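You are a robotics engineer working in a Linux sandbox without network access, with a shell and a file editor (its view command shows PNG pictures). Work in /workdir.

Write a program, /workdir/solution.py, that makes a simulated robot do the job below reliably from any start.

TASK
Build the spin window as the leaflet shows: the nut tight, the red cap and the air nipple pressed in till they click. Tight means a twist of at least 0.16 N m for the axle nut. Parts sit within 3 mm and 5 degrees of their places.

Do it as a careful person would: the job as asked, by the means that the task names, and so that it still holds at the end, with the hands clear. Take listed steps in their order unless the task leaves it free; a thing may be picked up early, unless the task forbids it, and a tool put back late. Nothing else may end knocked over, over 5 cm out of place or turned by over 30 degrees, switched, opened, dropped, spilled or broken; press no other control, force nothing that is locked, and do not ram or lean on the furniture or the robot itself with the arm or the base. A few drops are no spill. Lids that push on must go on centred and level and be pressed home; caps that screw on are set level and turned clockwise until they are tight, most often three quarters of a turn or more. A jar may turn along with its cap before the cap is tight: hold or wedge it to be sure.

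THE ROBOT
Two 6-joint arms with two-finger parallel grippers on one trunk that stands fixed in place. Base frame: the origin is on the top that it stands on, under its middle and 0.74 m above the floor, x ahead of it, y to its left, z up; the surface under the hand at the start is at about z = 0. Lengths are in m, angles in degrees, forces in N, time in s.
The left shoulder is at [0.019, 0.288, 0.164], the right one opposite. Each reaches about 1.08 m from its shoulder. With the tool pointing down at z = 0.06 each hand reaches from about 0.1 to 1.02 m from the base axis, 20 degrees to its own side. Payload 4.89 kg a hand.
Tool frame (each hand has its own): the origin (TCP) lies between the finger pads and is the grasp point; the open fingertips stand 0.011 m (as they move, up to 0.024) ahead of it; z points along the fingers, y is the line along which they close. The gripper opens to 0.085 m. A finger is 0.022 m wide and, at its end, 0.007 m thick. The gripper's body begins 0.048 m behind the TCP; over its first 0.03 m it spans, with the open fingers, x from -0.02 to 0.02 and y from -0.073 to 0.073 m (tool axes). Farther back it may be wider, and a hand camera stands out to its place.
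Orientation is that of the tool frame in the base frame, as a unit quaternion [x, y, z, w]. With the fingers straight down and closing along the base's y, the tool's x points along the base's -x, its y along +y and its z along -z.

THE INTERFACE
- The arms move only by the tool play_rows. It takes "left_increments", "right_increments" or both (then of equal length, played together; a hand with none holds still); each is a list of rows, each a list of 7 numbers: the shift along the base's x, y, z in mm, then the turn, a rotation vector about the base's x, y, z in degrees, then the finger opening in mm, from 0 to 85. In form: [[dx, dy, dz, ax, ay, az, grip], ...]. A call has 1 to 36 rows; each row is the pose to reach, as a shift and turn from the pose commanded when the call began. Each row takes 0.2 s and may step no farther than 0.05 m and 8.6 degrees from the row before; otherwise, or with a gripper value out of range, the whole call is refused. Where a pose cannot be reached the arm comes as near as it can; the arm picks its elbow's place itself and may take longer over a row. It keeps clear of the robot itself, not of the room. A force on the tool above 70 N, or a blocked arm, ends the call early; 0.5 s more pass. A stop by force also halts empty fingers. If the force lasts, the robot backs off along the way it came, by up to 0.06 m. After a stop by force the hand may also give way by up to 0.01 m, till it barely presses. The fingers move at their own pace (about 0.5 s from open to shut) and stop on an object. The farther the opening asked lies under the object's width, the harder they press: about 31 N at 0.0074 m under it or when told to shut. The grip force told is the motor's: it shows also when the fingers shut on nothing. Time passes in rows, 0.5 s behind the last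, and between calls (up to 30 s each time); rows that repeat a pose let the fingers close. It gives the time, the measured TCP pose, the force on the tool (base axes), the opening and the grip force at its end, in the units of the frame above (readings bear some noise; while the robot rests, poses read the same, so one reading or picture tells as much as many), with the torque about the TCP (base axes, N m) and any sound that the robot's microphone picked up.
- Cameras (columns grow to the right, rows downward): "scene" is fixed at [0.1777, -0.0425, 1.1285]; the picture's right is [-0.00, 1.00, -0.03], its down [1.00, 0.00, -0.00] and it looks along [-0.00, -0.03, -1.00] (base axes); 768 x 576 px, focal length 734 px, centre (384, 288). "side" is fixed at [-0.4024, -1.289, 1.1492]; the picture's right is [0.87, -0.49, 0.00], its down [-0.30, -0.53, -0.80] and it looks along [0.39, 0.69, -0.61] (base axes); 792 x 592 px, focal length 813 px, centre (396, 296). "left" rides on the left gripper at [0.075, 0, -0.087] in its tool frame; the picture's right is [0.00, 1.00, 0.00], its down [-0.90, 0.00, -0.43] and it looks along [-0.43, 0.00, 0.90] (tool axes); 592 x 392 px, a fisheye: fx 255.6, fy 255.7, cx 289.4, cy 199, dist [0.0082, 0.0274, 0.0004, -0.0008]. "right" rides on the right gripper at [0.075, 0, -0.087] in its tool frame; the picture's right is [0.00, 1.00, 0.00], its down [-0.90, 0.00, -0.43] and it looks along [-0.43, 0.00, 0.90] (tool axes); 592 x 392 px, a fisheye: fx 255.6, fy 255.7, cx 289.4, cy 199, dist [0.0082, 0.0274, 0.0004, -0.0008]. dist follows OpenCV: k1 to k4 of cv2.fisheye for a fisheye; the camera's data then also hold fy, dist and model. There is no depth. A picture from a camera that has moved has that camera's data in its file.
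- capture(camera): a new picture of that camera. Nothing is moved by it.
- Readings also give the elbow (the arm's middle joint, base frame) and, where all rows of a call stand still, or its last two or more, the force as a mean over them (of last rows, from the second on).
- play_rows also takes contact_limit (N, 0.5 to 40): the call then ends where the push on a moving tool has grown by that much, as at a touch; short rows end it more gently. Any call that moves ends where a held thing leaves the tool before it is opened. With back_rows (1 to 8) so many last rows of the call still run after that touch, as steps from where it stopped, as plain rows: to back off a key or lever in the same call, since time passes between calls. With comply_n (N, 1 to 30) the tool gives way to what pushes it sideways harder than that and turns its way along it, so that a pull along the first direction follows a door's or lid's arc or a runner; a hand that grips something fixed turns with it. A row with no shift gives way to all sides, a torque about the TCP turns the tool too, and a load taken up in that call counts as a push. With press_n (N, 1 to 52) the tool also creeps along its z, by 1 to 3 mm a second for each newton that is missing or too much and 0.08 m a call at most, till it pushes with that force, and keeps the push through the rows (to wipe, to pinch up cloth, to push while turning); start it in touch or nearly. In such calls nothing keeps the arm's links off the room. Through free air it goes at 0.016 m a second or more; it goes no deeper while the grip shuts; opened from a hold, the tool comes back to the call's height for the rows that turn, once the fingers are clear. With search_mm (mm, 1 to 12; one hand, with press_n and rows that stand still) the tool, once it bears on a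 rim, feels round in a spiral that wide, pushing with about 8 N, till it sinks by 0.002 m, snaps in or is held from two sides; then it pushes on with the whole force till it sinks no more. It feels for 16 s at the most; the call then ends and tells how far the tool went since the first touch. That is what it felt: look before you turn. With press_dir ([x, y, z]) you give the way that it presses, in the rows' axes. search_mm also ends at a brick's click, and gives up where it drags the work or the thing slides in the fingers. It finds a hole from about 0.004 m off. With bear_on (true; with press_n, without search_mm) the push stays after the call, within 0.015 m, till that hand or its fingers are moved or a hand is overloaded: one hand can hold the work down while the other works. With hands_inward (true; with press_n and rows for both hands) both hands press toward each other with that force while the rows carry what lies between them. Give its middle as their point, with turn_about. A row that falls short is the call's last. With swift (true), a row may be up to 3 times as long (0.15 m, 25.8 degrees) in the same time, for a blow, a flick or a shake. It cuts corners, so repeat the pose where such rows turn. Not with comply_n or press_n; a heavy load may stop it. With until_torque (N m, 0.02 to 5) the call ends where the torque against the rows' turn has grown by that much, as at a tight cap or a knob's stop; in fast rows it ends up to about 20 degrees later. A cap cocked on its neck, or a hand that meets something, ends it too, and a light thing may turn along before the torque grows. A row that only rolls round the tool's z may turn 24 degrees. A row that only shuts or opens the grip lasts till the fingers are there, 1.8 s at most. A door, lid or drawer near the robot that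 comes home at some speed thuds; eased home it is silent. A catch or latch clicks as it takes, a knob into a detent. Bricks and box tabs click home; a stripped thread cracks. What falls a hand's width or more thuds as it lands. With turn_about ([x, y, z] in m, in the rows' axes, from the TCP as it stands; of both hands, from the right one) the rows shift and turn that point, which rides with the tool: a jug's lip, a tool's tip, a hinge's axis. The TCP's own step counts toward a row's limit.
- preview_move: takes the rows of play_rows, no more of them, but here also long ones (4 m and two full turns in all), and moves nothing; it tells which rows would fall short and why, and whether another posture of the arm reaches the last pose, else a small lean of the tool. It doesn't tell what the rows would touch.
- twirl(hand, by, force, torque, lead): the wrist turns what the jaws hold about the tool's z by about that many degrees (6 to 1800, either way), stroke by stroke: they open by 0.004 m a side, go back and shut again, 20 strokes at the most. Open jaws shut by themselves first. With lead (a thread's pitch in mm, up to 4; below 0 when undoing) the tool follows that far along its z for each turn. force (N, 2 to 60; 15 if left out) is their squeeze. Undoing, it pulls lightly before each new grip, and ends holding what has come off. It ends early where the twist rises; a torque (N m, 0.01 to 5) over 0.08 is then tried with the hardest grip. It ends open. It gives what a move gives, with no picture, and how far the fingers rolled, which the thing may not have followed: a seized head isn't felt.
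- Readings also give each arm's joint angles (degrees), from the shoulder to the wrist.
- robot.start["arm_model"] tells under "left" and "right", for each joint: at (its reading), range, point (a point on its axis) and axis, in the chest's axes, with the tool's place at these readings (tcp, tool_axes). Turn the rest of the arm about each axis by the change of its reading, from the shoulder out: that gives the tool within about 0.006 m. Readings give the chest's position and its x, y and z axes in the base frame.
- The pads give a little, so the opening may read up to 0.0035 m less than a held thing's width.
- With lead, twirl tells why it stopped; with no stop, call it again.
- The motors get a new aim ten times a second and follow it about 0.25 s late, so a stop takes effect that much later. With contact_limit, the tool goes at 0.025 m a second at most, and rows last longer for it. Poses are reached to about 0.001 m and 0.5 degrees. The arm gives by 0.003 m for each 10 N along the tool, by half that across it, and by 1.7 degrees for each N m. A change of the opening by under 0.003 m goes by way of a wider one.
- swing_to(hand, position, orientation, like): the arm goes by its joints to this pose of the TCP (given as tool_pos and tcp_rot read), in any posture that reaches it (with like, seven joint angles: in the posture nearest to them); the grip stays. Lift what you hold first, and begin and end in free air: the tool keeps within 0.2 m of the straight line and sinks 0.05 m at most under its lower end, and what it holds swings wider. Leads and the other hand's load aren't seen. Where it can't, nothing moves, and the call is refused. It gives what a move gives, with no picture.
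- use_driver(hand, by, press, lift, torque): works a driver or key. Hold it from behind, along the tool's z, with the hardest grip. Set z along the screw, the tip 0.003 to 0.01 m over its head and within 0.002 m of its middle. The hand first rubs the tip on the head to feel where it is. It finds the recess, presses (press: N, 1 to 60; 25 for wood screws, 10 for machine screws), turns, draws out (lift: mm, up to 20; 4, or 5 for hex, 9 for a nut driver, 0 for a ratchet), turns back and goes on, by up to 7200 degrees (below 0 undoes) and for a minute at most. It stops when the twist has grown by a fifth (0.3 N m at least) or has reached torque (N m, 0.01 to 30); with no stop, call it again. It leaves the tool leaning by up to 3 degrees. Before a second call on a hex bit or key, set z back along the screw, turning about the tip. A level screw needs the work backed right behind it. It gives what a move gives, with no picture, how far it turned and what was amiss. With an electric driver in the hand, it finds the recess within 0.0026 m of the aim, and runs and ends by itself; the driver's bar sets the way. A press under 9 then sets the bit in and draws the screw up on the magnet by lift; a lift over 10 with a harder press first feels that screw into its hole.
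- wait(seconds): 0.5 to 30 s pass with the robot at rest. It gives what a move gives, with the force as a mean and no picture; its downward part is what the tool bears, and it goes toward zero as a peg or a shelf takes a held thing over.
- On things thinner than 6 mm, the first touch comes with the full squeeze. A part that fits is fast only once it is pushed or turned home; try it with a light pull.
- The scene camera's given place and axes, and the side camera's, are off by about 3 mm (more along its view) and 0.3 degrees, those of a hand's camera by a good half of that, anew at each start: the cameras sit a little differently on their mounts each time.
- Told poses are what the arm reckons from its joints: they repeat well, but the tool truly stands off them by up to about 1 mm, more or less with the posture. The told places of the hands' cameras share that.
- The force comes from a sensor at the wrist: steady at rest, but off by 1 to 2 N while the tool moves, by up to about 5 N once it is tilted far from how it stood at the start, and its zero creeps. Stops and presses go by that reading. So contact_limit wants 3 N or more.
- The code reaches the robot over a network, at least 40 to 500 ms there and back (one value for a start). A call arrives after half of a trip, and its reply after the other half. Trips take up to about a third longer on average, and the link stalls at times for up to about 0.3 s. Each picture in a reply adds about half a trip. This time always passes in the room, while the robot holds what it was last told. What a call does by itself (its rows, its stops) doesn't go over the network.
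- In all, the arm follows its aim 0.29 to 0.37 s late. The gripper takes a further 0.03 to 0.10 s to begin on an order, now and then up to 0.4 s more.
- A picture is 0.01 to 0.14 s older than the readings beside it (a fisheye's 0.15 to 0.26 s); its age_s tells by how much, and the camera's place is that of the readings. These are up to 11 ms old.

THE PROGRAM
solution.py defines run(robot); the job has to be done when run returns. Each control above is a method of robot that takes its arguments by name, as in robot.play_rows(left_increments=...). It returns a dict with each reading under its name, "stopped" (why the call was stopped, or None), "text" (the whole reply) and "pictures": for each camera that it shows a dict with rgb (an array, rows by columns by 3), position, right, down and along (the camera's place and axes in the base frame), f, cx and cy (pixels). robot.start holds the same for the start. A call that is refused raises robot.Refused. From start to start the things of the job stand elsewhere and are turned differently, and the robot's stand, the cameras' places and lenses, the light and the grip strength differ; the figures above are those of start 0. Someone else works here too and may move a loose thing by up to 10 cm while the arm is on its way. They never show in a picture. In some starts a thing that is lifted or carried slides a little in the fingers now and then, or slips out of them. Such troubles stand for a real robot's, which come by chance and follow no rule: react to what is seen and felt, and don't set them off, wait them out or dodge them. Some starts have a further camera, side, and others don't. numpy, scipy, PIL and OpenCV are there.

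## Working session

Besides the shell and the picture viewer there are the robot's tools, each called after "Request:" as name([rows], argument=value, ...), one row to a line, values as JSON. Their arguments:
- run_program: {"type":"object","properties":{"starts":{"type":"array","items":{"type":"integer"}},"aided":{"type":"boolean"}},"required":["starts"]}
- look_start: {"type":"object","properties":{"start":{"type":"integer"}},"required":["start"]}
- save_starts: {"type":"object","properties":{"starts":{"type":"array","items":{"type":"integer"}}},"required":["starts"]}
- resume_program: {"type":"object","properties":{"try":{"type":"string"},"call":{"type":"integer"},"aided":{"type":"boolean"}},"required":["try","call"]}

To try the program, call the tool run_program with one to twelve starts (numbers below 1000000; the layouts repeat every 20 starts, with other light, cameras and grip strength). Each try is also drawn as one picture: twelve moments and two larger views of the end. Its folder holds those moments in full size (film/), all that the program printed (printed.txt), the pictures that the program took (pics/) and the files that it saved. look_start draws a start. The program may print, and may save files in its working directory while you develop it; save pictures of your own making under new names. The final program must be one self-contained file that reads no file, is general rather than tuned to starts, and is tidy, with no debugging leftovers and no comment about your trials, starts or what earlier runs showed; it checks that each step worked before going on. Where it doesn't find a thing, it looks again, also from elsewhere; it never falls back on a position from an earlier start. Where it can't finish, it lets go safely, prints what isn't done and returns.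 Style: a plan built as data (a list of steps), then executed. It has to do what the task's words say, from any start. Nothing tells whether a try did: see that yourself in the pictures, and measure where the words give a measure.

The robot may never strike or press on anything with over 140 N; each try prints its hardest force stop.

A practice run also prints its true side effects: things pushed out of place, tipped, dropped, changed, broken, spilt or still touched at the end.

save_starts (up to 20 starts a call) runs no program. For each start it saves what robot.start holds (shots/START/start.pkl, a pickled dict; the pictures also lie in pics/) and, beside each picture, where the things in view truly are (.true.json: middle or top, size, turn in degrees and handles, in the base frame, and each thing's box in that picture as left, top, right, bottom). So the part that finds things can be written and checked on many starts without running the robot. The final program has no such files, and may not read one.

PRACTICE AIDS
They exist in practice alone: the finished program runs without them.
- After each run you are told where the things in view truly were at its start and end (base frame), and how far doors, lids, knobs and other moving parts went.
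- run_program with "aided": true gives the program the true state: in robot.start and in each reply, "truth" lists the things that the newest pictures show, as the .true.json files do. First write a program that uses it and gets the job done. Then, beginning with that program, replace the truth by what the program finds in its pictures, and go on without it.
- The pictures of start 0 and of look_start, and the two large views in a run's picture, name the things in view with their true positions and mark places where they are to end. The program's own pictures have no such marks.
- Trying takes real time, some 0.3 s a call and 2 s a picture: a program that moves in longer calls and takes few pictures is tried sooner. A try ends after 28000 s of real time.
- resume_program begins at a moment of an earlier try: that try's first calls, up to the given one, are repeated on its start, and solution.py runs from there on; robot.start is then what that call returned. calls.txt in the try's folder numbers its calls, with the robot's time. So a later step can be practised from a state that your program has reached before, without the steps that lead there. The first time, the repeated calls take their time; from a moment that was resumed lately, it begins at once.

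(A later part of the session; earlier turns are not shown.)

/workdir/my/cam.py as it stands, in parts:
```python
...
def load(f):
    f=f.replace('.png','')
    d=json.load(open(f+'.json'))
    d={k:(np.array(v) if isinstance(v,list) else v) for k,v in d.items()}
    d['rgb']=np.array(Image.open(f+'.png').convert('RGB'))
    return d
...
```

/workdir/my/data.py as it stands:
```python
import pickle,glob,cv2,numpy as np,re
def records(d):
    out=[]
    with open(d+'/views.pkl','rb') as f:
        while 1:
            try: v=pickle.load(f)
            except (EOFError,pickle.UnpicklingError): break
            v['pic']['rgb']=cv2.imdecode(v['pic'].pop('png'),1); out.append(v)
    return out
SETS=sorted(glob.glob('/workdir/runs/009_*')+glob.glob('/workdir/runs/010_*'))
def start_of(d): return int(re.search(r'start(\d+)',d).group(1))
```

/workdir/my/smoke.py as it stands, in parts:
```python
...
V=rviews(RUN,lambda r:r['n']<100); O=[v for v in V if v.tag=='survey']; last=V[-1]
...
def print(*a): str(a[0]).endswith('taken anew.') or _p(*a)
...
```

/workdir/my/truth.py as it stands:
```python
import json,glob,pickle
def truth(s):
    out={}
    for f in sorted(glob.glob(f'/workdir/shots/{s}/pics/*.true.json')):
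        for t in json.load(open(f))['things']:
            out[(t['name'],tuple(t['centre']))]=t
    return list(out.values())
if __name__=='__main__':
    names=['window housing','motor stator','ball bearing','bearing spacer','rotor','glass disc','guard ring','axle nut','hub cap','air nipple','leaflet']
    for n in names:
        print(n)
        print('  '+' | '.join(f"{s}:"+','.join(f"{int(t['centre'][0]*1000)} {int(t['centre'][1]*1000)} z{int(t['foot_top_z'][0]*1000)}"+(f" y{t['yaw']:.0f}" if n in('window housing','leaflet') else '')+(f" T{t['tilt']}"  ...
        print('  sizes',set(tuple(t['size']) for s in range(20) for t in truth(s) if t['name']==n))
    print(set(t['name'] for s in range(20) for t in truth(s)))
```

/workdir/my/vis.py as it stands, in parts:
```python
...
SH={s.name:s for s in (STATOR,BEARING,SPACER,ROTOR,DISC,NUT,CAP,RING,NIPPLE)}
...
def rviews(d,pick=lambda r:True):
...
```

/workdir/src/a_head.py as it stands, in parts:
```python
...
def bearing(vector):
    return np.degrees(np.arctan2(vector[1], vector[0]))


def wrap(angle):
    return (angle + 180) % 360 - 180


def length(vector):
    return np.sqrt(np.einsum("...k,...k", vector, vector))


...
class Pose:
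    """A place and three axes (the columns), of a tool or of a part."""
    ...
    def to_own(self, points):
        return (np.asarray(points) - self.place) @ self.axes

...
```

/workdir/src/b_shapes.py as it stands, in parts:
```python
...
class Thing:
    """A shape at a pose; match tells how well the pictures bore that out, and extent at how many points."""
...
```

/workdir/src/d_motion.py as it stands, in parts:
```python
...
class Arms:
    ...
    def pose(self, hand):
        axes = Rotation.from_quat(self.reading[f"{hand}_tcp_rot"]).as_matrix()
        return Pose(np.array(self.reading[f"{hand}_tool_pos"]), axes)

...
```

```bash
cd /workdir; cat src/e_bench.py src/g_build.py src/h_plan.py
```

```text
# ---------------------------------------------------------------- knowing the bench

SWEEPS = {"right": [(0.35, -0.60), (0.35, -0.46), (0.30, -0.32), (0.38, -0.12), (0.28, 0.05), (0.18, -0.16)],
          "left": [(0.33, 0.54), (0.33, 0.40), (0.36, 0.26), (0.38, 0.08), (0.18, 0.0), (0.18, 0.18)]}
SWEEP_HEIGHT = 0.21
TRAVEL_HEIGHT = 0.14
MIDDLE = np.array([0.28, 0.0, 0.0])
FALLEN = 45
PLAINEST_FIRST = (RING, DISC, ROTOR, CAP, BEARING, SPACER, STATOR, NUT, NIPPLE)


def skyline(things, points, margin):
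    return np.max([thing.skyline(points, margin) for thing in things], 0)


class Bench:
    """Works with one hand at a time, and keeps track of where the things are.

    fixtures: the parts fitted so far, and seat: where the next one goes, both in the housing's frame;
    loose: the parts that wait; mirages: where the next part seemed to be, but the fingers found nothing.
    """

    def __init__(self, robot):
        self.robot, self.arms = robot, Arms(robot)
        self.hand = "right"
        self.mounts = {hand: Pose(CAMERA_PLACE, CAMERA_AXES) for hand in HANDS}
        self.overview = []
        self.housing = None
        self.fixtures = []
        self.loose = []
        self.seat = (0, 0, FLOOR)
        self.mirages = []

    @property
    def tool(self):
        return self.arms.pose(self.hand)

    @property
    def built(self):
        return riding(self.housing, self.fixtures)

    @property
    def work(self):
        return [self.housing, *self.built]

    @property
    def things(self):
        return [*CAMERA_STAND, *self.work, *self.loose]

    def use(self, hand):
        self.arms.take_turn(hand)
        self.hand = hand

    def way_to(self, poses, height):
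        """The way to the first of the poses, if the arm can also go on through the others."""
        way = self.arms.route(self.hand, self.tool, poses[0], height)
        in_range = all(self.arms.in_range(self.hand, pose) for pose in poses)
        return way if in_range and self.arms.can_follow(self.hand, [*way, *poses[1:]]) else None

    def go(self, pose, height=TRAVEL_HEIGHT):
        """Goes to the pose if there is a way; tells whether there was."""
        way = self.way_to([pose], height)
        if way:
            self.arms.move(self.hand, *way)
        return bool(way)

    def look(self):
        self.arms.rest()
        picture = self.robot.capture(camera=self.hand)["pictures"][self.hand]
        return View(picture, self.tool.place, self.arms.gap(self.hand), self.mounts[self.hand])

    def look_round(self, place, height=TRAVEL_HEIGHT):
        """Views of a place from three sides; where the hand cannot get over it, from nearer the middle."""
        views = []
        for yaw in INWARD[self.hand] * np.array([100.0, 10.0, -70.0]):
            over = Pose.down(at_height(place + 0.02 * heading(yaw), height), yaw)
            inward = unit(at_height(MIDDLE - place, 0))
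            if any(self.go(self.arms.in_free_air(self.hand, over.shifted(inward * shift))) for shift in (0, 0.05)):
                views.append(self.look())
        return views

    def sweep(self, hand, yaw=90):
        """Views of the hand's half of the bench."""
        self.use(hand)
        self.arms.grip(hand, OPEN)
        poses = [Pose.down((*place, SWEEP_HEIGHT), yaw * INWARD[hand]) for place in SWEEPS[hand]]
        return [self.look() for pose in poses if self.go(pose, SWEEP_HEIGHT)]

    def calibrate(self, views):
        """Finds the housing, and from it how the camera sits on this hand."""
        for yaw in (30, 90, 60):
            housing = find_housing(views, [])
            if housing:
                views = self.look_round(housing.foot)
                self.housing = calibrated(housing, views) if len(views) > 1 else None
                if self.housing:
                    return
            views = self.sweep(self.hand, yaw)
        raise Setback("the housing was not found")

    def survey(self, shapes):
        """Looks the whole bench over, and notes where the parts of these shapes stand."""
        self.arms.stand_back()
        for hand in ("right", "left"):
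            views = self.sweep(hand)
            self.calibrate(views)
            self.overview += views
        for shape in sorted(shapes, key=PLAINEST_FIRST.index):
            self.loose += islice(self.sightings(shape, self.overview, steepest=20), 1)

    def measure_housing(self, view, screens=()):
        """Notes where the housing stands now; gives how far that is from where it was thought."""
        before, screens = self.housing, [*self.built, *screens]
        housing = fitted(slid(before, [view], 0.003, screens), [view], ON_BENCH, screens)
        if not is_shown(housing, [view], screens):
            housing = (find_housing([view], self.fixtures)
                       or find_housing(self.look_round(before.foot, SWEEP_HEIGHT), self.fixtures))
        if housing is None:
            raise Setback("the housing was not found")
        self.housing = housing
        return length(housing.pose.to_base(HOUSING.holes) - before.pose.to_base(HOUSING.holes)).max()

    def grounds(self, place):
        """The heights on which a part could rest at about this place, the likeliest first."""
        points = np.r_[[place], place + box_points((-0.012, 0.012), (-0.012, 0.012), (0, 0))]
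        heights = skyline(self.work, points, 0)
        on_bench = [BOARD, PEDESTAL] if heights.min() == 0 else []
        over_seat = level_distance(self.housing.pose.to_base(self.seat), place) < 0.02
        on_its_way = self.seat[2] + np.arange(0, 0.05, 0.004) if over_seat else []
        return list(dict.fromkeys(np.round([*heights, *on_bench, *on_its_way], 3)))

    def is_taken(self, place):
        """Whether one of the other loose parts is known to stand there."""
        return any(level_distance(place, part.middle) < min(part.shape.radius + 0.004, 0.03) for part in self.loose)

    def could_be(self, part):
        """Whether a part could rest so: neither in the air, nor inside the work, nor where another one is."""
        points = part.pose.to_base(part.shape.rims)
        floats = np.all(points[:, 2] > np.maximum(skyline(self.things, points, 0.004), PEDESTAL) + 0.005)
        off_seat = part.foot - self.housing.pose.to_base(self.seat)
        goes_in = length(off_seat[:2]) < 0.003 and off_seat[2] > -0.003 and part.tilt < 20
        buried = not goes_in and np.mean(points[:, 2] < skyline(self.work, points, 0) - 0.004) > 0.12
        ruled_out = any(thing.shape is part.shape and length(part.middle - thing.middle) < 0.006
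                        for thing in self.built + self.mirages)
        return not (floats or buried or ruled_out or self.is_taken(part.middle))

    def recognise(self, shape, place, views, steepest=180, leniency=1.0):
        """The part as the views show it near the place, or None."""
        views = nearest_views(views, place, 4)
        near = [thing for thing in self.things if level_distance(thing.middle, place) < thing.shape.size + 0.05]
        tilts = [tilt for tilt in shape.tilts if tilt <= steepest]
        parts = readings(shape, place, views, tilts, self.grounds(place), near, leniency) if views else []
        return next(filter(self.could_be, parts), None)

    def sightings(self, shape, views, steepest=180, leniency=1.0):
        """The parts of this shape that the views seem to show, the surest first: on the bench, then on the work."""
        deck = skyline(self.work, self.housing.pose.to_base([(0.04, 0, 0)]), 0)[0]
        for ground in (BOARD, max(deck, 0.04)):
            places = [place for place in hints(shape, shape.looks.colour, views, ground) if not self.is_taken(place)
                      and (ground == BOARD or self.housing.skyline(place[None], 0.01)[0])]
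            parts = [self.recognise(shape, place, views, steepest, leniency) for place in places[:6]]
            yield from leading(filter(None, parts), 2)

    def search(self, shape, views=()):
        """Looks for a part: in these views, then round the work, and then all over the bench."""
        tours = [lambda: views, lambda: self.look_round(self.housing.middle, SWEEP_HEIGHT)]
        tours += [partial(self.sweep, hand, yaw) for yaw in (90, 20) for hand in (self.hand, OTHER[self.hand])]
        for tour in tours:
            for sighting in self.sightings(shape, tour(), leniency=0.8):
                part = self.recognise(shape, sighting.middle, self.look_round(sighting.middle))
                if part:
                    return part
        raise Failure(f"the {shape.name} was not found")


# ---------------------------------------------------------------- fitting the parts

PITCH = 0.0015
TIGHT = 0.25
STROKE = 300
ATTEMPTS = 16


class Builder(Picker):
    """Adds the ways to fit a part, and the check that it sits."""

    def seating_pose(self, step, yaw):
        """The tool's pose at which the held part is on its seat."""
        axes = turn(UP * yaw) @ DOWN
        axes = turn(swing(axes @ self.held.axis, UP)) @ axes
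        return Pose(self.housing.pose.to_base(step.seat) - axes @ self.held.foot, axes)

    def over_seat(self, step, height, yaw=None):
        """The tool's pose at which the held part hangs over its seat, its foot at this height."""
        return self.seating_pose(step, self.tool.yaw if yaw is None else yaw).shifted(UP * (height - step.seat[2]))

    def off_line(self, step, part):
        """How far the part's edges are from being centred and level over the seat."""
        aside = level_distance(part.foot, self.housing.pose.to_base(step.seat))
        return aside + length(part.axis - UP) * part.shape.radius

    def carry(self, step):
        """Carries the part to over its seat, clear of the work."""
        clear = skyline(self.work, self.housing.foot[None], 0.1)[0] + 0.014

        def cost(yaw):
            points = self.seating_pose(step, yaw).to_base(hand_points(step.grip.width + SLACK))
            hits = (points[:, 2] < skyline(self.things, points, 0.004)).sum()
            return 5 * hits + abs(wrap(yaw - 45 * INWARD[self.hand])) / 20 + abs(wrap(yaw - self.tool.yaw)) / 25

        for yaw in sorted(np.arange(-180.0, 180, 15), key=cost):
            poses = [self.over_seat(step, clear, yaw), self.seating_pose(step, yaw)]
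            way = self.way_to(poses, poses[0].place[2])
            if way:
                return self.arms.move(self.hand, *way, step=0.03)
        raise Setback(f"the hand cannot reach the seat of the {step.shape.name}")

    def correction(self, step):
        """Looks at the part and the work; gives how far the part is off its line."""
        view = self.look()
        self.check_hold(step.grip)
        self.measure_held(view)
        self.measure_housing(view, [self.carried])
        return self.off_line(step, self.carried)

    def line_up(self, step):
        """Brings the part to just over the mouth of its seat."""
        for _ in range(3):
            self.carry(step)
            if self.correction(step) > 0.006:
                continue
            self.arms.move(self.hand, self.over_seat(step, self.carried.foot[2] - 0.005))
            touched = self.arms.feel(self.hand, self.over_seat(step, step.mouth + 0.007), step=0.005)
            if not touched and self.correction(step) < 0.003:
                return self.arms.feel(self.hand, self.over_seat(step, step.mouth + 0.002))
        raise Setback(f"the {step.shape.name} could not be lined up")

    def lower(self, step):
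        """Lowers the part as far as it goes by itself; feels for the way in where it catches."""
        self.line_up(step)
        self.arms.feel(self.hand, self.over_seat(step, step.stop - MM))
        for width in (2.5, 4.0):
            if not step.is_reached(self.carried) and self.holds():
                self.arms.press(self.hand, 8, search_mm=width)
            if not step.is_reached(self.carried):
                self.arms.feel(self.hand, self.tool.shifted(UP * (step.stop - MM - self.carried.foot[2])))
        self.check_hold(step.grip)
        if not step.is_reached(self.carried):
            raise Setback(f"the {step.shape.name} did not go in")

    def is_placed(self, step, part):
        """Whether the part is in its place, but for being fastened."""
        return self.off_line(step, part) < 0.005 and step.is_reached(part)

    def place(self, step):
        """Gets the part into its place, with the hand that suits best, unless it is there already."""
        for hand in self.ranked_hands(step.grip):
            self.use(hand)
            self.arms.grip(hand, OPEN)
            views = self.look_round(self.part.middle)
            self.update_part(views)
            if self.is_placed(step, self.part) and (step.fasten or self.sits(step, self.part)):
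                return None
            if self.pick(step.grip, views):
                if not self.can_stand_up(step.lean):
                    raise Setback(f"the {step.shape.name} has to be stood up and taken anew")
                self.lower(step)
                return self.release()
        raise Setback(f"no hand can reach the {step.shape.name}")

    def go_over_seat(self, step, height):
        seat = at_height(self.housing.pose.to_base(step.seat), height)
        yaws = [self.tool.yaw, 45 * INWARD[self.hand], 90 * INWARD[self.hand]]
        near = level_distance(self.tool.place, seat) < 0.07 and self.tool.place[2] > height - 0.03
        if near and self.arms.can_follow(self.hand, [Pose.down(seat, yaws[0])]):
            self.arms.move(self.hand, Pose.down(seat, yaws[0]))
        elif not any(self.go(Pose.down(seat, yaw)) for yaw in yaws):
            raise Setback(f"the hand cannot reach the seat of the {step.shape.name}")

    def grip_nut(self, step, height, roll, squeeze):
        """Takes the nut anew, with the tool on the axle's line and the wrist wound back."""
        arms, hand = self.arms, self.hand
        arms.grip(hand, step.grip.width + SLACK)
        self.held = None
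        if self.measure_housing(self.look(), riding(self.housing, [step.fixture])) > 0.005:
            raise Setback("the housing has moved")
        nut = Thing.resting(step.shape, self.housing.foot, UP, height)
        arms.wind(hand, grasp_pose(nut, step.grip, arms.pan(hand, Pose.down(nut.foot, 0)) + roll))
        arms.grip(hand, step.grip.width - squeeze)
        self.held = Thing(step.shape, self.tool.seeing(nut.pose))
        self.check_hold(step.grip)

    def tighten(self):
        """Turns on in small steps; tells whether the twist has reached what counts as tight."""
        for _ in range(12):
            self.arms.play(self.hand, [self.arms.row(self.hand, vector=-angle * UP) for angle in (1.5, 3, 3)])
            if self.arms.twist(self.hand) > TIGHT:
                return True
        return False

    def screw_tight(self, step):
        """Runs the nut down stroke by stroke till it bears, and tightens it."""
        self.go_over_seat(step, TRAVEL_HEIGHT)
        height = step.stop
        for _ in range(14):
            self.grip_nut(step, height, STROKE / 2, 0.005)
            height = max(step.seat[2], height - PITCH * STROKE / 360)
            if self.arms.screw(self.hand, STROKE, 0.12):
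                self.grip_nut(step, height, 0, 0.012)
                if self.tighten():
                    return self.release()
        raise Setback("the nut did not get tight")

    def press_home(self, step):
        """Presses on the part with shut fingers, harder each time, till it is heard to click in."""
        if self.arms.heard_snap():
            return
        top = step.seat[2] + step.shape.height + fingertip(0)
        self.go_over_seat(step, top + 0.025)
        self.arms.grip(self.hand, 0)
        self.arms.feel(self.hand, Pose(at_height(self.tool.place, top - MM), self.tool.axes), step=0.003)
        for force in (7, 10, 14, 19, 25):
            if not self.arms.heard_snap():
                self.arms.press(self.hand, force)
        self.arms.move(self.hand, self.tool.raised(top + 0.03), step=0.015)
        if not self.arms.heard_snap():
            raise Setback(f"the {step.shape.name} did not click in")

    def sits(self, step, part):
        return length(part.foot - self.housing.pose.to_base(step.seat)) < 0.0025 and part.tilt < 5

    def check_seat(self, step):
        """Looks whether the part sits on its seat."""
        self.go_over_seat(step, max(self.tool.place[2], 0.11))
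        self.arms.grip(self.hand, OPEN)
        view = self.look()
        self.measure_housing(view, riding(self.housing, [step.fixture]))
        wanted = riding(self.housing, [step.fixture])[0]
        part = fitted(wanted, [view], (0.3, 0.3, 3, 3, 3, 0.1), self.work)
        self.dev_seat(wanted, part, view, self.work)  # dev
        if not (is_shown(part, [view], self.work, 0.7) and self.sits(step, part)):
            raise Setback(f"the {step.shape.name} is not seen on its seat")

    def let_go(self, step):
        """Frees the hand without dropping anything."""
        if self.held and self.holds() and not self.is_placed(step, self.carried):
            self.put_down()
        elif self.held:
            self.release()

    def do(self, step):
        """Carries out a step of the plan; after a setback it looks how things stand and goes on from there."""
        self.seat, self.mirages, self.foiled, self.arms.sounds = step.seat, [], [], []
        self.part = next((part for part in self.loose if part.shape is step.shape), None) or self.search(step.shape)
        self.loose = [part for part in self.loose if part is not self.part]
        for _ in range(ATTEMPTS):
            try:
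                self.let_go(step)
                self.place(step)
                if step.fasten:
                    step.fasten(self, step)
                self.check_seat(step)
                return self.fixtures.append(step.fixture)
            except Setback as setback:
                print(f"Trying again, as {setback}.")
        raise Failure(f"the {step.shape.name} could not be fitted")

    def withdraw(self, step):
        """Lets go of what the hand may still hold, and lifts it clear."""
        self.let_go(step)
        self.arms.move(self.hand, self.arms.within_reach(self.hand, self.tool.raised(TRAVEL_HEIGHT)))
        self.arms.grip(self.hand, OPEN)
        self.go(self.arms.circling(self.hand, 0), SWEEP_HEIGHT)


# ---------------------------------------------------------------- the plan

@dataclass
class Step:
    """One part and how it is fitted. Places and heights are those of its foot, in the housing's frame.

    seat: where it ends; mouth: where its fit begins; stop: how far down the fingers take it;
    fasten: what gets it home from there, if its weight does not; lean: how far the hand may lean at it.
    """
    shape: Turned
    grip: Grip
    seat: tuple
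    mouth: float
    stop: float
    fasten: Callable = None
    lean: float = 25

    @property
    def fixture(self):
        return Thing(self.shape, ORIGIN.shifted(self.seat))

    def is_reached(self, part):
        return part.foot[2] < self.stop + 0.0025


PLAN = [
    Step(STATOR, Grip(0.045, 0.005), seat=(0, 0, 0.012), mouth=0.028, stop=0.012),
    Step(BEARING, Grip(0.028, 0.001), seat=(0, 0, 0.028), mouth=0.056, stop=0.028),
    Step(SPACER, Grip(0.018, 0.002), seat=(0, 0, 0.036), mouth=0.056, stop=0.036),
    Step(BEARING, Grip(0.028, 0.001), seat=(0, 0, 0.048), mouth=0.056, stop=0.048),
    Step(ROTOR, Grip(0.042, 0.028), seat=(0, 0, 0.013), mouth=0.039, stop=0.013),
    Step(DISC, Grip(0.044, 0.0075), seat=(0, 0, 0.0587), mouth=0.068, stop=0.0587),
    Step(NUT, Grip(0.0295, 0.021), seat=(0, 0, 0.056), mouth=0.072, stop=0.064, fasten=Builder.screw_tight),
    Step(CAP, Grip(0.036, 0.003), seat=(0, 0, 0.077), mouth=0.088, stop=0.0775, fasten=Builder.press_home),
    Step(RING, Grip(0.0128, 0.016, aside=0.0606), seat=(0, 0, 0.042), mouth=0.056, stop=0.0515),
    Step(NIPPLE, Grip(0.0145, 0.017), seat=(0.094, 0, 0.020), mouth=0.034, stop=0.025, fasten=Builder.press_home,
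         lean=70),
]


def run(robot):
    builder, steps = Builder(robot), list(PLAN)
    try:
        builder.survey([step.shape for step in steps])
        while steps:
            builder.do(steps[0])
            steps.pop(0)
    except Failure as failure:
        print(f"Stopping, as {failure}.")
    try:
        builder.withdraw(steps[0] if steps else PLAN[-1])
    except Failure as failure:
        print(f"The hand may not be clear, as {failure}.")
    print("Not done: " + ", ".join(step.shape.name for step in steps) if steps else "The spin window is built.")
```

```bash
cd /workdir; cat src/dev_drop.py src/dev_rec.py src/dev_run.py my/ev.sh my/lg.sh my/t19.py my/mkfallen.py my/vis.py my/sub.py; wc -l my/smoke.py
```

```text
# ---- dev: lets go of parts on purpose, to practise the recovery
_carry0 = Builder.carry; _dropped = set()
def _carry(self, step):
    k = next(i for i, s in enumerate(PLAN) if s is step)
    seed = int(self.robot.start['pictures']['left']['f'] * 1000)
    if k in np.random.default_rng([seed, 5]).choice(DROPS, COUNT, replace=False) and k not in _dropped:
        _dropped.add(k); rng = np.random.default_rng([k, seed])
        clear = skyline(self.work, self.housing.foot[None], 0.1)[0] + 0.014
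        goal = self.over_seat(step, clear, 45 * INWARD[self.hand])
        way = self.arms.route(self.hand, self.tool, goal, goal.place[2])[:rng.choice([2, 4, 5, 6, 7, 7, 8, 8, 9])]
        self.arms.move(self.hand, *way, step=0.03)
        o = self.arms.opening[self.hand]; self.arms.grip(self.hand, o + 0.014); self.arms.grip(self.hand, o)
        log('PRINT DROPPED', desc(self.carried)); self.check_hold(step.grip)
    return _carry0(self, step)
Builder.carry = _carry
def print(*a):
    log('PRINT', *a)
    if not a[0].startswith('Trying'): builtins.print(*a)

# ---- dev: recording proxy
import pickle, time, builtins, traceback
_T0 = time.time()
TRACED = 'survey calibrate search measure_housing look_round update_part pick take release carry correction line_up lower place check_seat do put_down tighten withdraw go_over_seat'.split()
def log(*a):
    with open('log.txt', 'a') as f: builtins.print(*a, file=f)
class Rec:
    def __init__(s, robot):
        s._r = robot; s.Refused = robot.Refused; s.start = dict(robot.start); s.n = 0
        if 'arm_model' not in s.start:
            s.start['arm_model'] = {'left': {'point': [[0.06, 0.42, 0]]}, 'right': {'point': [[0.06, -0.42, 0]]}}
        s.last = None; s.hs = []; s.tag = ''; s.truth = None; s.builder = None; s.seen = {}
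    def state(s, h):
        b = s.builder
        if b is None or h not in HANDS: return None
        f = lambda t: None if t is None else (t.shape.name, t.pose.place, t.pose.axes)
        return dict(mount=(b.mounts[h].place, b.mounts[h].axes), held=f(b.held), housing=f(b.housing), fixtures=[f(t) for t in b.fixtures], loose=[f(t) for t in b.loose])
    def __getattr__(s, name):
        def call(**kw):
            s.n += 1
            try: r = getattr(s._r, name)(**kw)
            except s.Refused as e:
                log(f'  #{s.n} {name} REFUSED {e}'); raise
            if name == 'capture':
                h = kw['camera']; c = r['pictures'][h]; s.truth = r.get('truth')
                d = {k: v for k, v in c.items() if k != 'rgb'}
                d['png'] = cv2.imencode('.png', c['rgb'])[1]
                with open('views.pkl', 'ab') as f: pickle.dump(dict(n=s.n, hand=h, pic=d, reading=s.last, tag=s.tag, truth=r.get('truth'), state=s.state(h)), f)
                log(f'  #{s.n} capture {h}')
                for t in r.get('truth') or []:
                    k = (t['name'], tuple(t['centre']), t.get('tilt'))
                    if k not in s.seen and 'foot_top_z' in t: s.seen[k] = 1; log('      TRUE', t['name'], (np.array(t['centre']) * 1000).round().tolist(), t['foot_top_z'], 'tilt', t['tilt'], 'yaw', t['yaw'])
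            elif name == 'preview_move':
                log(f'  #{s.n} preview', r['text'][:60], r['text'].partition('(')[2][:70])
            else:
                s.last = {k: v for k, v in r.items() if k.startswith(('left_', 'right_'))}
                hs = [h for h in HANDS if h + '_increments' in kw or kw.get('hand') == h] or s.hs
                s.hs = hs
                extra = [l.split('; the commanded')[0].replace('the force on the tool changed by as much as was asked', 'touch') for l in r['text'].split('\n') if not l.startswith(('clock', 'left_', 'right_', 'chest', 'left joints', 'right joints'))]
                opts = {k: v for k, v in kw.items() if not k.endswith('increments') and k != 'seconds'}
                for h in hs:
                    rows = kw.get(h + '_increments')
                    log(f"  #{s.n} t={r['clock']} {name[:4]} {h[0]}", f'{len(rows)}x{np.round(rows[-1], 1).tolist()}' if rows else '', opts or '', '->', (np.array(r[h + '_tool_pos']) * 1000).round(1).tolist(),
                        'F', r[h + '_force'], 'Tz', r[h + '_wrist_torque'][2], 'g', round(r[h + '_finger_gap'] * 1000, 1), r[h + '_finger_force'], *extra)
            return r
        return call

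np.set_printoptions(precision=2, suppress=True, linewidth=200)
def desc(t): return f'{t.shape.name} foot {t.foot*1000} tilt {t.tilt:.1f} m {t.match:.2f}' if isinstance(t, Thing) else (t.shape.name if isinstance(t, Step) else (t.name if isinstance(t, Turned) else ('%.4f' % t if isinstance(t, float) else (str(t) if isinstance(t, (bool, np.bool_, str)) else ''))))
def _held(self, part, firm, loose, view):
    f = lambda t: f'{view.tool.to_own(t.foot)*1000} {np.degrees(view.tool.axes.T @ t.axis)[:2]} m {t.match:.2f}'
    log('    HELD', part.shape.name, 'was', f(part), 'firm', f(firm), 'loose', f(loose), 'col %.2f' % colour_share(firm, [view]))
def _seat(self, wanted, part, view, screens):
    log('    SEAT', part.shape.name, (part.foot - wanted.foot) * 1000, 'tilt %.1f m %.2f col %.2f' % (part.tilt, part.match, colour_share(part, [view], screens)))
def dev_seen(level, askew, views, screens):
    log('      SEEN', len(views), desc(level), 'c %.2f |' % colour_share(level, views, screens), desc(askew).partition('foot')[2], 'c %.2f' % colour_share(askew, views, screens))
Builder.dev_held = _held; Builder.dev_seat = _seat
_stack = []
def _trace(name):
    f = getattr(Builder, name)
    def g(self, *a, **k):
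        _stack.append(name); self.robot.tag = '/'.join(_stack); self.robot.builder = self
        log(' ' * len(_stack) + '>' + name, *map(desc, a))
        try: r = f(self, *a, **k)
        except Exception as e:
            log(' ' * len(_stack) + '!' + name, repr(e)); raise
        finally:
            _stack.pop(); self.robot.tag = '/'.join(_stack)
        d = desc(r[0] if isinstance(r, tuple) else r)
        if d: log(' ' * len(_stack) + ' <' + name, d, desc(self.housing) if name == 'measure_housing' else '')
        if name == 'update_part': log(' ' * len(_stack) + ' <update_part', desc(self.part))
        if name == 'survey': log('\n'.join(map(desc, self.loose)))
        return r
    setattr(Builder, name, g)
for _n in TRACED:
    if hasattr(Builder, _n): _trace(_n)
def print(*a): builtins.print(*a); log('PRINT', *a)
_run = run
def run(robot):
    robot = Rec(robot)
    try: _run(robot)
    except Exception: log(traceback.format_exc()); builtins.print(traceback.format_exc()[-400:])
    log('real', time.time() - _T0, 'cpu', time.process_time())
#!/bin/bash
# ev.sh runs... : one line of events per run
for d in "$@"; do echo -n "${d##*start}: "; grep -E "^PRINT" $d/log.txt | sed -E 's/PRINT //; s/Trying again, as //; s/ foot .*//; s/DROPPED [a-z]+ /\/\/DROP /; s/the (left|right) arm was stopped \(stopped in row [0-9]+ \([a-z]+ hand\): //; s/; the commanded.*//; s/the held thing left the tool/SLIP/; s/the (motor |ball |bearing |glass |axle |hub |guard |air )?(stator|bearing|spacer|rotor|disc|nut|cap|ring|nipple) ?//; s/is not in the fingers/empty/; s/was found elsewhere/moved/; s/has to be stood up and taken anew/stand/; s/the fingers met something beside/met/; s/looks different from near by/differs/; s/[ .]+$//' | cut -c1-45 | uniq -c | sed -E 's/^ +1 //; s/^ +([0-9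]+) /\1x /' | tr '\n' ','; echo; done
#!/bin/bash
# lg.sh run from to : condensed log
sed -n "$2,$3p" /workdir/runs/$1/log.txt | grep -v -E "capture|preview every|wait |>look_round|>update_part|^ +!|>line_up|>lower|<pick|>correction|>measure_h" | sed -E "s/head pan, tilt: \[[^]]*\]//; s/; the commanded pose is now the measured one//; s/ Tz [-0-9.]+//; s/  +/ /g" | cut -c1-${4:-190}
from vis import *
from multiprocessing import Pool
F=pickle.load(open('fallen.pkl','rb'))
def one(f):
    s,n,c,tilt,p,a,ns,alln=f
    T=Thing(SH[n],Pose(p,a)); V=rviews(s,lambda r:r['n'] in ns); B=bench(V[0]); sh=T.shape
    B.fixtures=[t for t in B.fixtures if t.shape is not sh or sh is BEARING]
    B.loose=[t for t in B.loose if length(t.middle-T.middle)>0.005]
    t0=time.time(); H=hints(sh,sh.looks.colour,V,BOARD if T.bottom<0.03 else 0.055); d=level_distance(H,T.middle)
    if not len(H): return f'BAD {s[-2:]} {desc(T)} no hint'
    k=d.argmin(); P=B.recognise(sh,H[k],V)
    sym=sh in(BEARING,SPACER)
    ok=P and length(P.middle-T.middle)<0.0025 and (abs(P.axis@T.axis) if sym else P.axis@T.axis)>0.99
    return f'{"ok" if ok and k<3 else "BAD"} {s[-2:]} {desc(T)[:-6]} hint {k} {d[k]*1000:.0f} -> {desc(P) or ("none "+desc(SEEN[-1][1])+" c %.2f"%SEEN[-1][3])} {time.time()-t0:.1f}s'
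with Pool(2) as p:
    R=p.map(one,[f for f in F if len(sys.argv)<2 or any(a in f[0]+f[1] for a in sys.argv[1:])])
print(sum(o.startswith('ok') for o in R),len(R),R[0][-5:])
for o in R:
    if not o.startswith('ok'): print(o)
from vis import *
import collections
# states of parts that were looked at from near by, with a reference pose
def states(s):
    recs=[r for r in records('/workdir/runs/'+s) if r['hand'] in HANDS and r['state'] and r['state']['housing'] and not r['state']['held']]
    st=collections.OrderedDict(); first={}
    for r in recs:
        for t in r['truth'] or []:
            if t['name'] in SH and t['name']!='window housing':
                k=(t['name'],tuple(np.round(np.array(t['centre'])*1000).astype(int).tolist()),t['tilt'])
                if 'survey' in r['tag']: first[k]=1
                elif np.hypot(*(np.array(t['centre'])-r['reading'][r['hand']+'_tool_pos'])[:2])<0.09 and 'look_round' in r['tag']: st.setdefault(k,[]).append(r['n'])
    return {k:v for k,v in st.items() if k not in first and len(v)>=2}
if __name__=='__main__':
    f='/workdir/my/fallen.pkl'; out=pickle.load(open(f,'rb')) if os.path.exists(f) else []
    for s in sys.argv[1:]:
        out=[o for o in out if o[0]!=s]
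        for (name,c,tilt),ns in states(s).items():
            sh=SH[name]; c=np.array(c)/1000
            V=nearest_views(rviews(s,lambda r:r['n'] in ns),c,3)
            if len(V)<2: continue
            if tilt<3 and any(length(V[0].housing.pose.to_base(st.seat)+sh.middle-c)<0.012 for st in PLAN if st.shape is sh): continue
            B=bench(V[0]); scr=[t for t in B.work]
            G=[Thing(sh,Pose(c-ax*sh.height/2,tilted(ax))) for ax in [turn(tilt*w)@UP for w in heading(np.arange(0.,360,6 if tilt%180 else 360))]]
            G=sorted([slid(g,V,0.003,scr) for g in G],key=lambda g:-g.match)[:4]
            T=best([fitted(g,V,(1,1,.5,3,3,3),scr) for g in G])
            print(s[-2:],name[-6:],(c*1000).round(),tilt,desc(T),'hd %.0f'%bearing(T.axis),[v.n for v in V],flush=True)
            out.append((s,name,c,tilt,T.pose.place,T.pose.axes,[v.n for v in V],ns))
    pickle.dump(out,open(f,'wb'))
import sys,os; sys.path.insert(0,'/workdir/my')
os.environ['OMP_NUM_THREADS']='1'; os.environ['OPENBLAS_NUM_THREADS']='1'
import glob,time,pickle
for f in sorted(glob.glob('/workdir/src/[a-h]_*.py')): exec(compile(open(f).read(),f,'exec'))
from data import *
from cam import grid,save
from truth import truth
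np.set_printoptions(precision=2,suppress=True,linewidth=200)
SH={s.name:s for s in (STATOR,BEARING,SPACER,ROTOR,DISC,NUT,CAP,RING,NIPPLE)}
def mkviews(d):
    mounts={h:Pose(CAMERA_PLACE.copy(),CAMERA_AXES.copy()) for h in HANDS}; out=[]
    for r in records(d):
        h=r['hand']
        if h not in HANDS: continue
        v=View(r['pic'],r['reading'][h+'_tool_pos'],r['reading'][h+'_finger_gap'],mounts[h]); v.tag=r['tag']; v.hand=h; v.truth=r['truth']; v.n=r['n']; out.append(v)
    return out
def true_housing(ts):
    t=[t for t in ts if t['name']=='window housing'][0]; R=turn(UP*t['yaw'])
    return Thing(HOUSING,Pose(at_height(np.array(t['centre'])-R@HOUSING.middle,0),R))
def calib(V):
    out={}
    for h in HANDS:
        vs=[v for v in V if v.hand==h and v.tag=='calib']
        H=true_housing(vs[-1].truth); vs=[v for v in vs if length(true_housing(v.truth).foot-H.foot)<0.003]
        out[h]=(calibrated(H,vs),H,vs)
    return out
def draw(v,things,n=260,half=None,screens=(),centre=None):
    t=things[0]; m=t.middle if centre is None else centre
    c=v.pixels(m); half=half or t.shape.size*1.25/v.pixel_size(m); k=n/2/half
    im=cv2.warpAffine(v.picture['rgb'],np.array([[k,0,n/2-k*c[0]],[0,k,n/2-k*c[1]]]),(n,n),flags=cv2.INTER_CUBIC)
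    for t,col in zip(things,[(0,255,0),(255,0,255),(0,255,255)]*9):
        for p in (v.outline(t,screens).pixels-c)*k+n/2: cv2.circle(im,(int(round(p[0])),int(round(p[1]))),1 if n>300 else 0,col,-1)
    return im
def cviews(d):
    V=mkviews(d); M=pickle.load(open('/workdir/my/mounts.pkl','rb'))[d]
    for v in V: v.mount.place,v.mount.axes=M[v.hand]
    return V
def true_thing(t):
    s=SH[t['name']]; T=Thing(s,Pose(np.array(t['centre'])-s.middle,np.eye(3))); T.t=t; return T
def nearest_true(v,name):
    ts=[t for t in v.truth if t['name']==name]
    return true_thing(min(ts,key=lambda t:length(np.array(t['centre'])-v.tool.place))) if ts else None
def crop(v,m,size,n=260):
    c=v.pixels(m); half=size/v.pixel_size(m); k=n/2/half
    return cv2.warpAffine(v.picture['rgb'],np.array([[k,0,n/2-k*c[0]],[0,k,n/2-k*c[1]]]),(n,n),flags=cv2.INTER_CUBIC)
SH['window housing']=HOUSING
def gt(d):
    out=[]
    for n,p,a,m,ns in pickle.load(open('/workdir/my/gt.pkl','rb'))[d]:
        T=Thing(SH[n],Pose(p,a),m); T.ns=ns; out.append(T)
    return out
def rviews(d,pick=lambda r:True):
    out=[]
    mk=lambda t:None if t is None else Thing(SH[t[0]],Pose(t[1],t[2]))
    for r in records(d if d.startswith('/') else '/workdir/runs/'+d):
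        h=r['hand']
        if h not in HANDS or not pick(r): continue
        s=r['state']; v=View(r['pic'],r['reading'][h+'_tool_pos'],r['reading'][h+'_finger_gap'],Pose(*s['mount'])); v.tag=r['tag']; v.hand=h; v.truth=r['truth']; v.n=r['n']; v.gap=r['reading'][h+'_finger_gap']
        v.held=mk(s['held']); v.housing=mk(s['housing']); v.fixtures=[mk(t) for t in s['fixtures']]; v.loose=[mk(t) for t in s['loose']]
        v.carried=v.held and Thing(v.held.shape,v.tool.carrying(v.held.pose)); out.append(v)
    return out
def masked(v):
    e=cv2.morphologyEx(v.clear,cv2.MORPH_GRADIENT,np.ones((2,2)))>0; v.picture['rgb']=v.picture['rgb'].copy(); v.picture['rgb'][e]=(255,0,255); return v

def desc(t): return t and f'{t.shape.name[-6:]} mid {(t.middle*1000).round(1)} tilt {t.tilt:.0f} m {t.match:.2f}'
SEEN=[]
def dev_seen(level,askew,views,screens): SEEN.append((level,askew,colour_share(level,views,screens),colour_share(askew,views,screens)))
def bench(v):
    B=Builder.__new__(Builder); B.housing,B.fixtures,B.loose=v.housing,list(v.fixtures),list(v.loose); B.hand=v.hand; B.mirages=[]; B.seat=PLAN[min(len(v.fixtures),9)].seat; return B
def sub(p,a,b):
    p='/workdir/src/'+p; s=open(p).read(); assert a in s,(p,a); open(p,'w').write(s.replace(a,b))
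def between(p,a,b,new):
    p='/workdir/src/'+p; s=open(p).read(); i=s.index(a); j=s.index(b,i) if b else len(s); open(p,'w').write(s[:i]+new+s[j:])
47 my/smoke.py
```

```bash
cd /workdir/my; cat smoke.py; cat > t21.py <<'E'
from vis import *
F=pickle.load(open('fallen.pkl','rb'))
for s,n,c,tilt,p,a,ns,alln in F:
    T=Thing(SH[n],Pose(p,a)); V=rviews(s,lambda r:r['n'] in ns[:1]); H=V[0].housing
    o=H.pose.to_own(T.middle)
    if length(o[:2])<0.075: print(s[:3],s[-2:],n[-6:],'r %.0f z %.0f tilt %.0f'%(length(o[:2])*1000,o[2]*1000,T.tilt),'rel heading %.0f'%wrap(bearing(T.axis)-bearing(T.middle-H.foot)),'m %.2f'%T.match)
E
python t21.py
```

```text
"""Runs the plan against a kinematic mock with stubbed recognition: catches coding slips, not physics."""
from vis import *
import builtins
RUN=sys.argv[1] if len(sys.argv)>1 else '013_start70'
V=rviews(RUN,lambda r:r['n']<100); O=[v for v in V if v.tag=='survey']; last=V[-1]
class Mock:
    class Refused(Exception): pass
    def __init__(s):
        s.start={'arm_model':{'left':{'point':[[0.06,0.42,0]]},'right':{'point':[[0.06,-0.42,0]]}}}
        s.p={'left':Pose.down((.6,.1,.28),0),'right':Pose.down((.55,-.34,.3),0)}; s.g={h:.085 for h in HANDS}; s.width=0; s.n=0; s.rows=0
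    def reply(s,text='',stopped=None):
        r={'text':text,'stopped':stopped,'chest position':[0,0,.164]}
        for h in HANDS: r.update({h+'_tool_pos':s.p[h].place,h+'_tcp_rot':Rotation.from_matrix(s.p[h].axes).as_quat(),h+'_finger_gap':s.g[h],h+'_force':[0,0,0],h+'_wrist_torque':[0,0,.3]})
        return r
    def wait(s,seconds): return s.reply()
    def preview_move(s,**k): return s.reply()
    def capture(s,camera): return {'pictures':{camera:last.picture}}
    def play_rows(s,**k):
        h=[h for h in HANDS if h+'_increments' in k][0]; R=np.array(k[h+'_increments']); assert 1<=len(R)<=36; s.rows+=len(R)
        for a,b in zip(np.r_[np.zeros((1,7)),R],R):
            f=3 if k.get('swift') else 1
            assert length(a[:3]-b[:3])<=50*f and Rotation.from_matrix(turn(a[3:6])@turn(-b[3:6])).magnitude()<=np.radians(24 if 'until_torque' in k else 8.6*f),(a,b)
        s.p[h]=Pose(s.p[h].place+R[-1,:3]*MM,turn(R[-1,3:6])@s.p[h].axes); s.g[h]=max(R[-1,6]*MM,s.width if R[-1,6] else 0)
        return s.reply('heard snap' if 'press_n' in k else '','torque' if 'until_torque' in k else None)
M=Mock(); B=Builder(M); B.housing=last.housing; B.overview=O; B.arms.stand_back()
B.loose=[true_thing(t) for t in {(t['name'],tuple(t['centre'])):t for v in O for t in v.truth if t['name'] in SH and t['name']!='window housing'}.values()]
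B.loose=[Thing(t.shape,t.pose) for t in B.loose]
rng=np.random.default_rng(int(sys.argv[2]) if len(sys.argv)>2 else 0)
T={SPACER:90,ROTOR:102,NUT:rng.choice([75,180]),CAP:180,NIPPLE:90,RING:15}
B.loose=[Thing.resting(t.shape,t.middle,turn(T[t.shape]*heading(rng.uniform(0,360)))@UP,t.bottom) if t.shape in T else t for t in B.loose]
B.recognise=lambda *a,**k:B.part
B.measure_held=lambda v:None; B.measure_housing=lambda *a:0.0; B.check_seat=lambda step:B.go_over_seat(step,0.11)
_take=B.take
def take(grip,grasp): M.width=grip.width; print('  take',B.hand,desc(B.part)[:-7],'lean %.0f'%length(grasp.lean),'ends'*grip.by_ends); _take(grip,grasp)
B.take=take
_rg=B.ranked_grasps
def rg(grip,views):
    r=_rg(grip,views); c=B.grasps(B.hand,grip)
    if len(sys.argv)>3: print([(int(k[0].by_ends),round(k[2]),round(c[k]),round(B.crowding(grasp_pose(B.part,*k).to_base(hand_points(k[0].width+SLACK)),nearest_views(O,B.part.middle,6)))) for k in r[:9]])
    return r
B.ranked_grasps=rg
_p=print
def print(*a): str(a[0]).endswith('taken anew.') or _p(*a)
for step in PLAN:
    if len(sys.argv)>3 and step.shape.name[-3:] not in sys.argv[3]: B.loose.remove(next(t for t in B.loose if t.shape is step.shape)) if 0 else B.loose.pop([t.shape for t in B.loose].index(step.shape)); B.fixtures.append(step.fixture)
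    else: B.do(step)
B.withdraw(step); print('ok rows',M.rows,'cpu %.0f'%time.process_time())
013 62 s disc r 3 z 34 tilt 1 rel heading -145 m 0.00
013 62 s disc r 1 z 34 tilt 2 rel heading -101 m 0.00
013 65 s disc r 5 z 71 tilt 14 rel heading 6 m 0.00
013 68 ub cap r 2 z 81 tilt 179 rel heading 142 m 0.00
013 68 s disc r 4 z 75 tilt 30 rel heading -3 m 0.00
013 68 d ring r 1 z 62 tilt 9 rel heading -1 m 0.00
013 68 ub cap r 42 z 61 tilt 149 rel heading -179 m 0.00
013 68 nipple r 48 z 61 tilt 67 rel heading -105 m 0.00
015 81 spacer r 47 z 22 tilt 46 rel heading -162 m 0.00
015 81 spacer r 44 z 22 tilt 39 rel heading -175 m 0.00
015 81 spacer r 45 z 22 tilt 40 rel heading -175 m 0.00
015 81 spacer r 36 z 21 tilt 35 rel heading -171 m 0.00
015 81 spacer r 36 z 22 tilt 33 rel heading -168 m 0.00
015 83 spacer r 39 z 18 tilt 1 rel heading 143 m 0.00
015 84 spacer r 46 z 18 tilt 1 rel heading 171 m 0.00
015 84 spacer r 38 z 18 tilt 2 rel heading 159 m 0.00
015 86 spacer r 37 z 18 tilt 1 rel heading 64 m 0.00
015 87 spacer r 39 z 18 tilt 1 rel heading -168 m 0.00
015 89 spacer r 45 z 18 tilt 1 rel heading 98 m 0.00
015 89 spacer r 35 z 18 tilt 1 rel heading 124 m 0.00
015 89 spacer r 33 z 18 tilt 1 rel heading 172 m 0.00
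015 89 stator r 12 z 19 tilt 4 rel heading 137 m 0.00
015 89 earing r 13 z 32 tilt 1 rel heading -44 m 0.00
015 91 spacer r 33 z 21 tilt 90 rel heading 4 m 0.00
015 93 spacer r 44 z 18 tilt 2 rel heading 82 m 0.00
015 94 spacer r 31 z 21 tilt 88 rel heading 150 m 0.00
015 94 stator r 13 z 19 tilt 5 rel heading -160 m 0.00
015 94 spacer r 51 z 21 tilt 91 rel heading 142 m 0.00
015 94 earing r 13 z 32 tilt 1 rel heading 118 m 0.00
015 95 spacer r 41 z 18 tilt 0 rel heading 141 m 0.00
015 96 spacer r 36 z 21 tilt 90 rel heading -162 m 0.00
015 97 spacer r 29 z 21 tilt 89 rel heading 173 m 0.00
015 97 spacer r 29 z 21 tilt 93 rel heading 175 m 0.00
```

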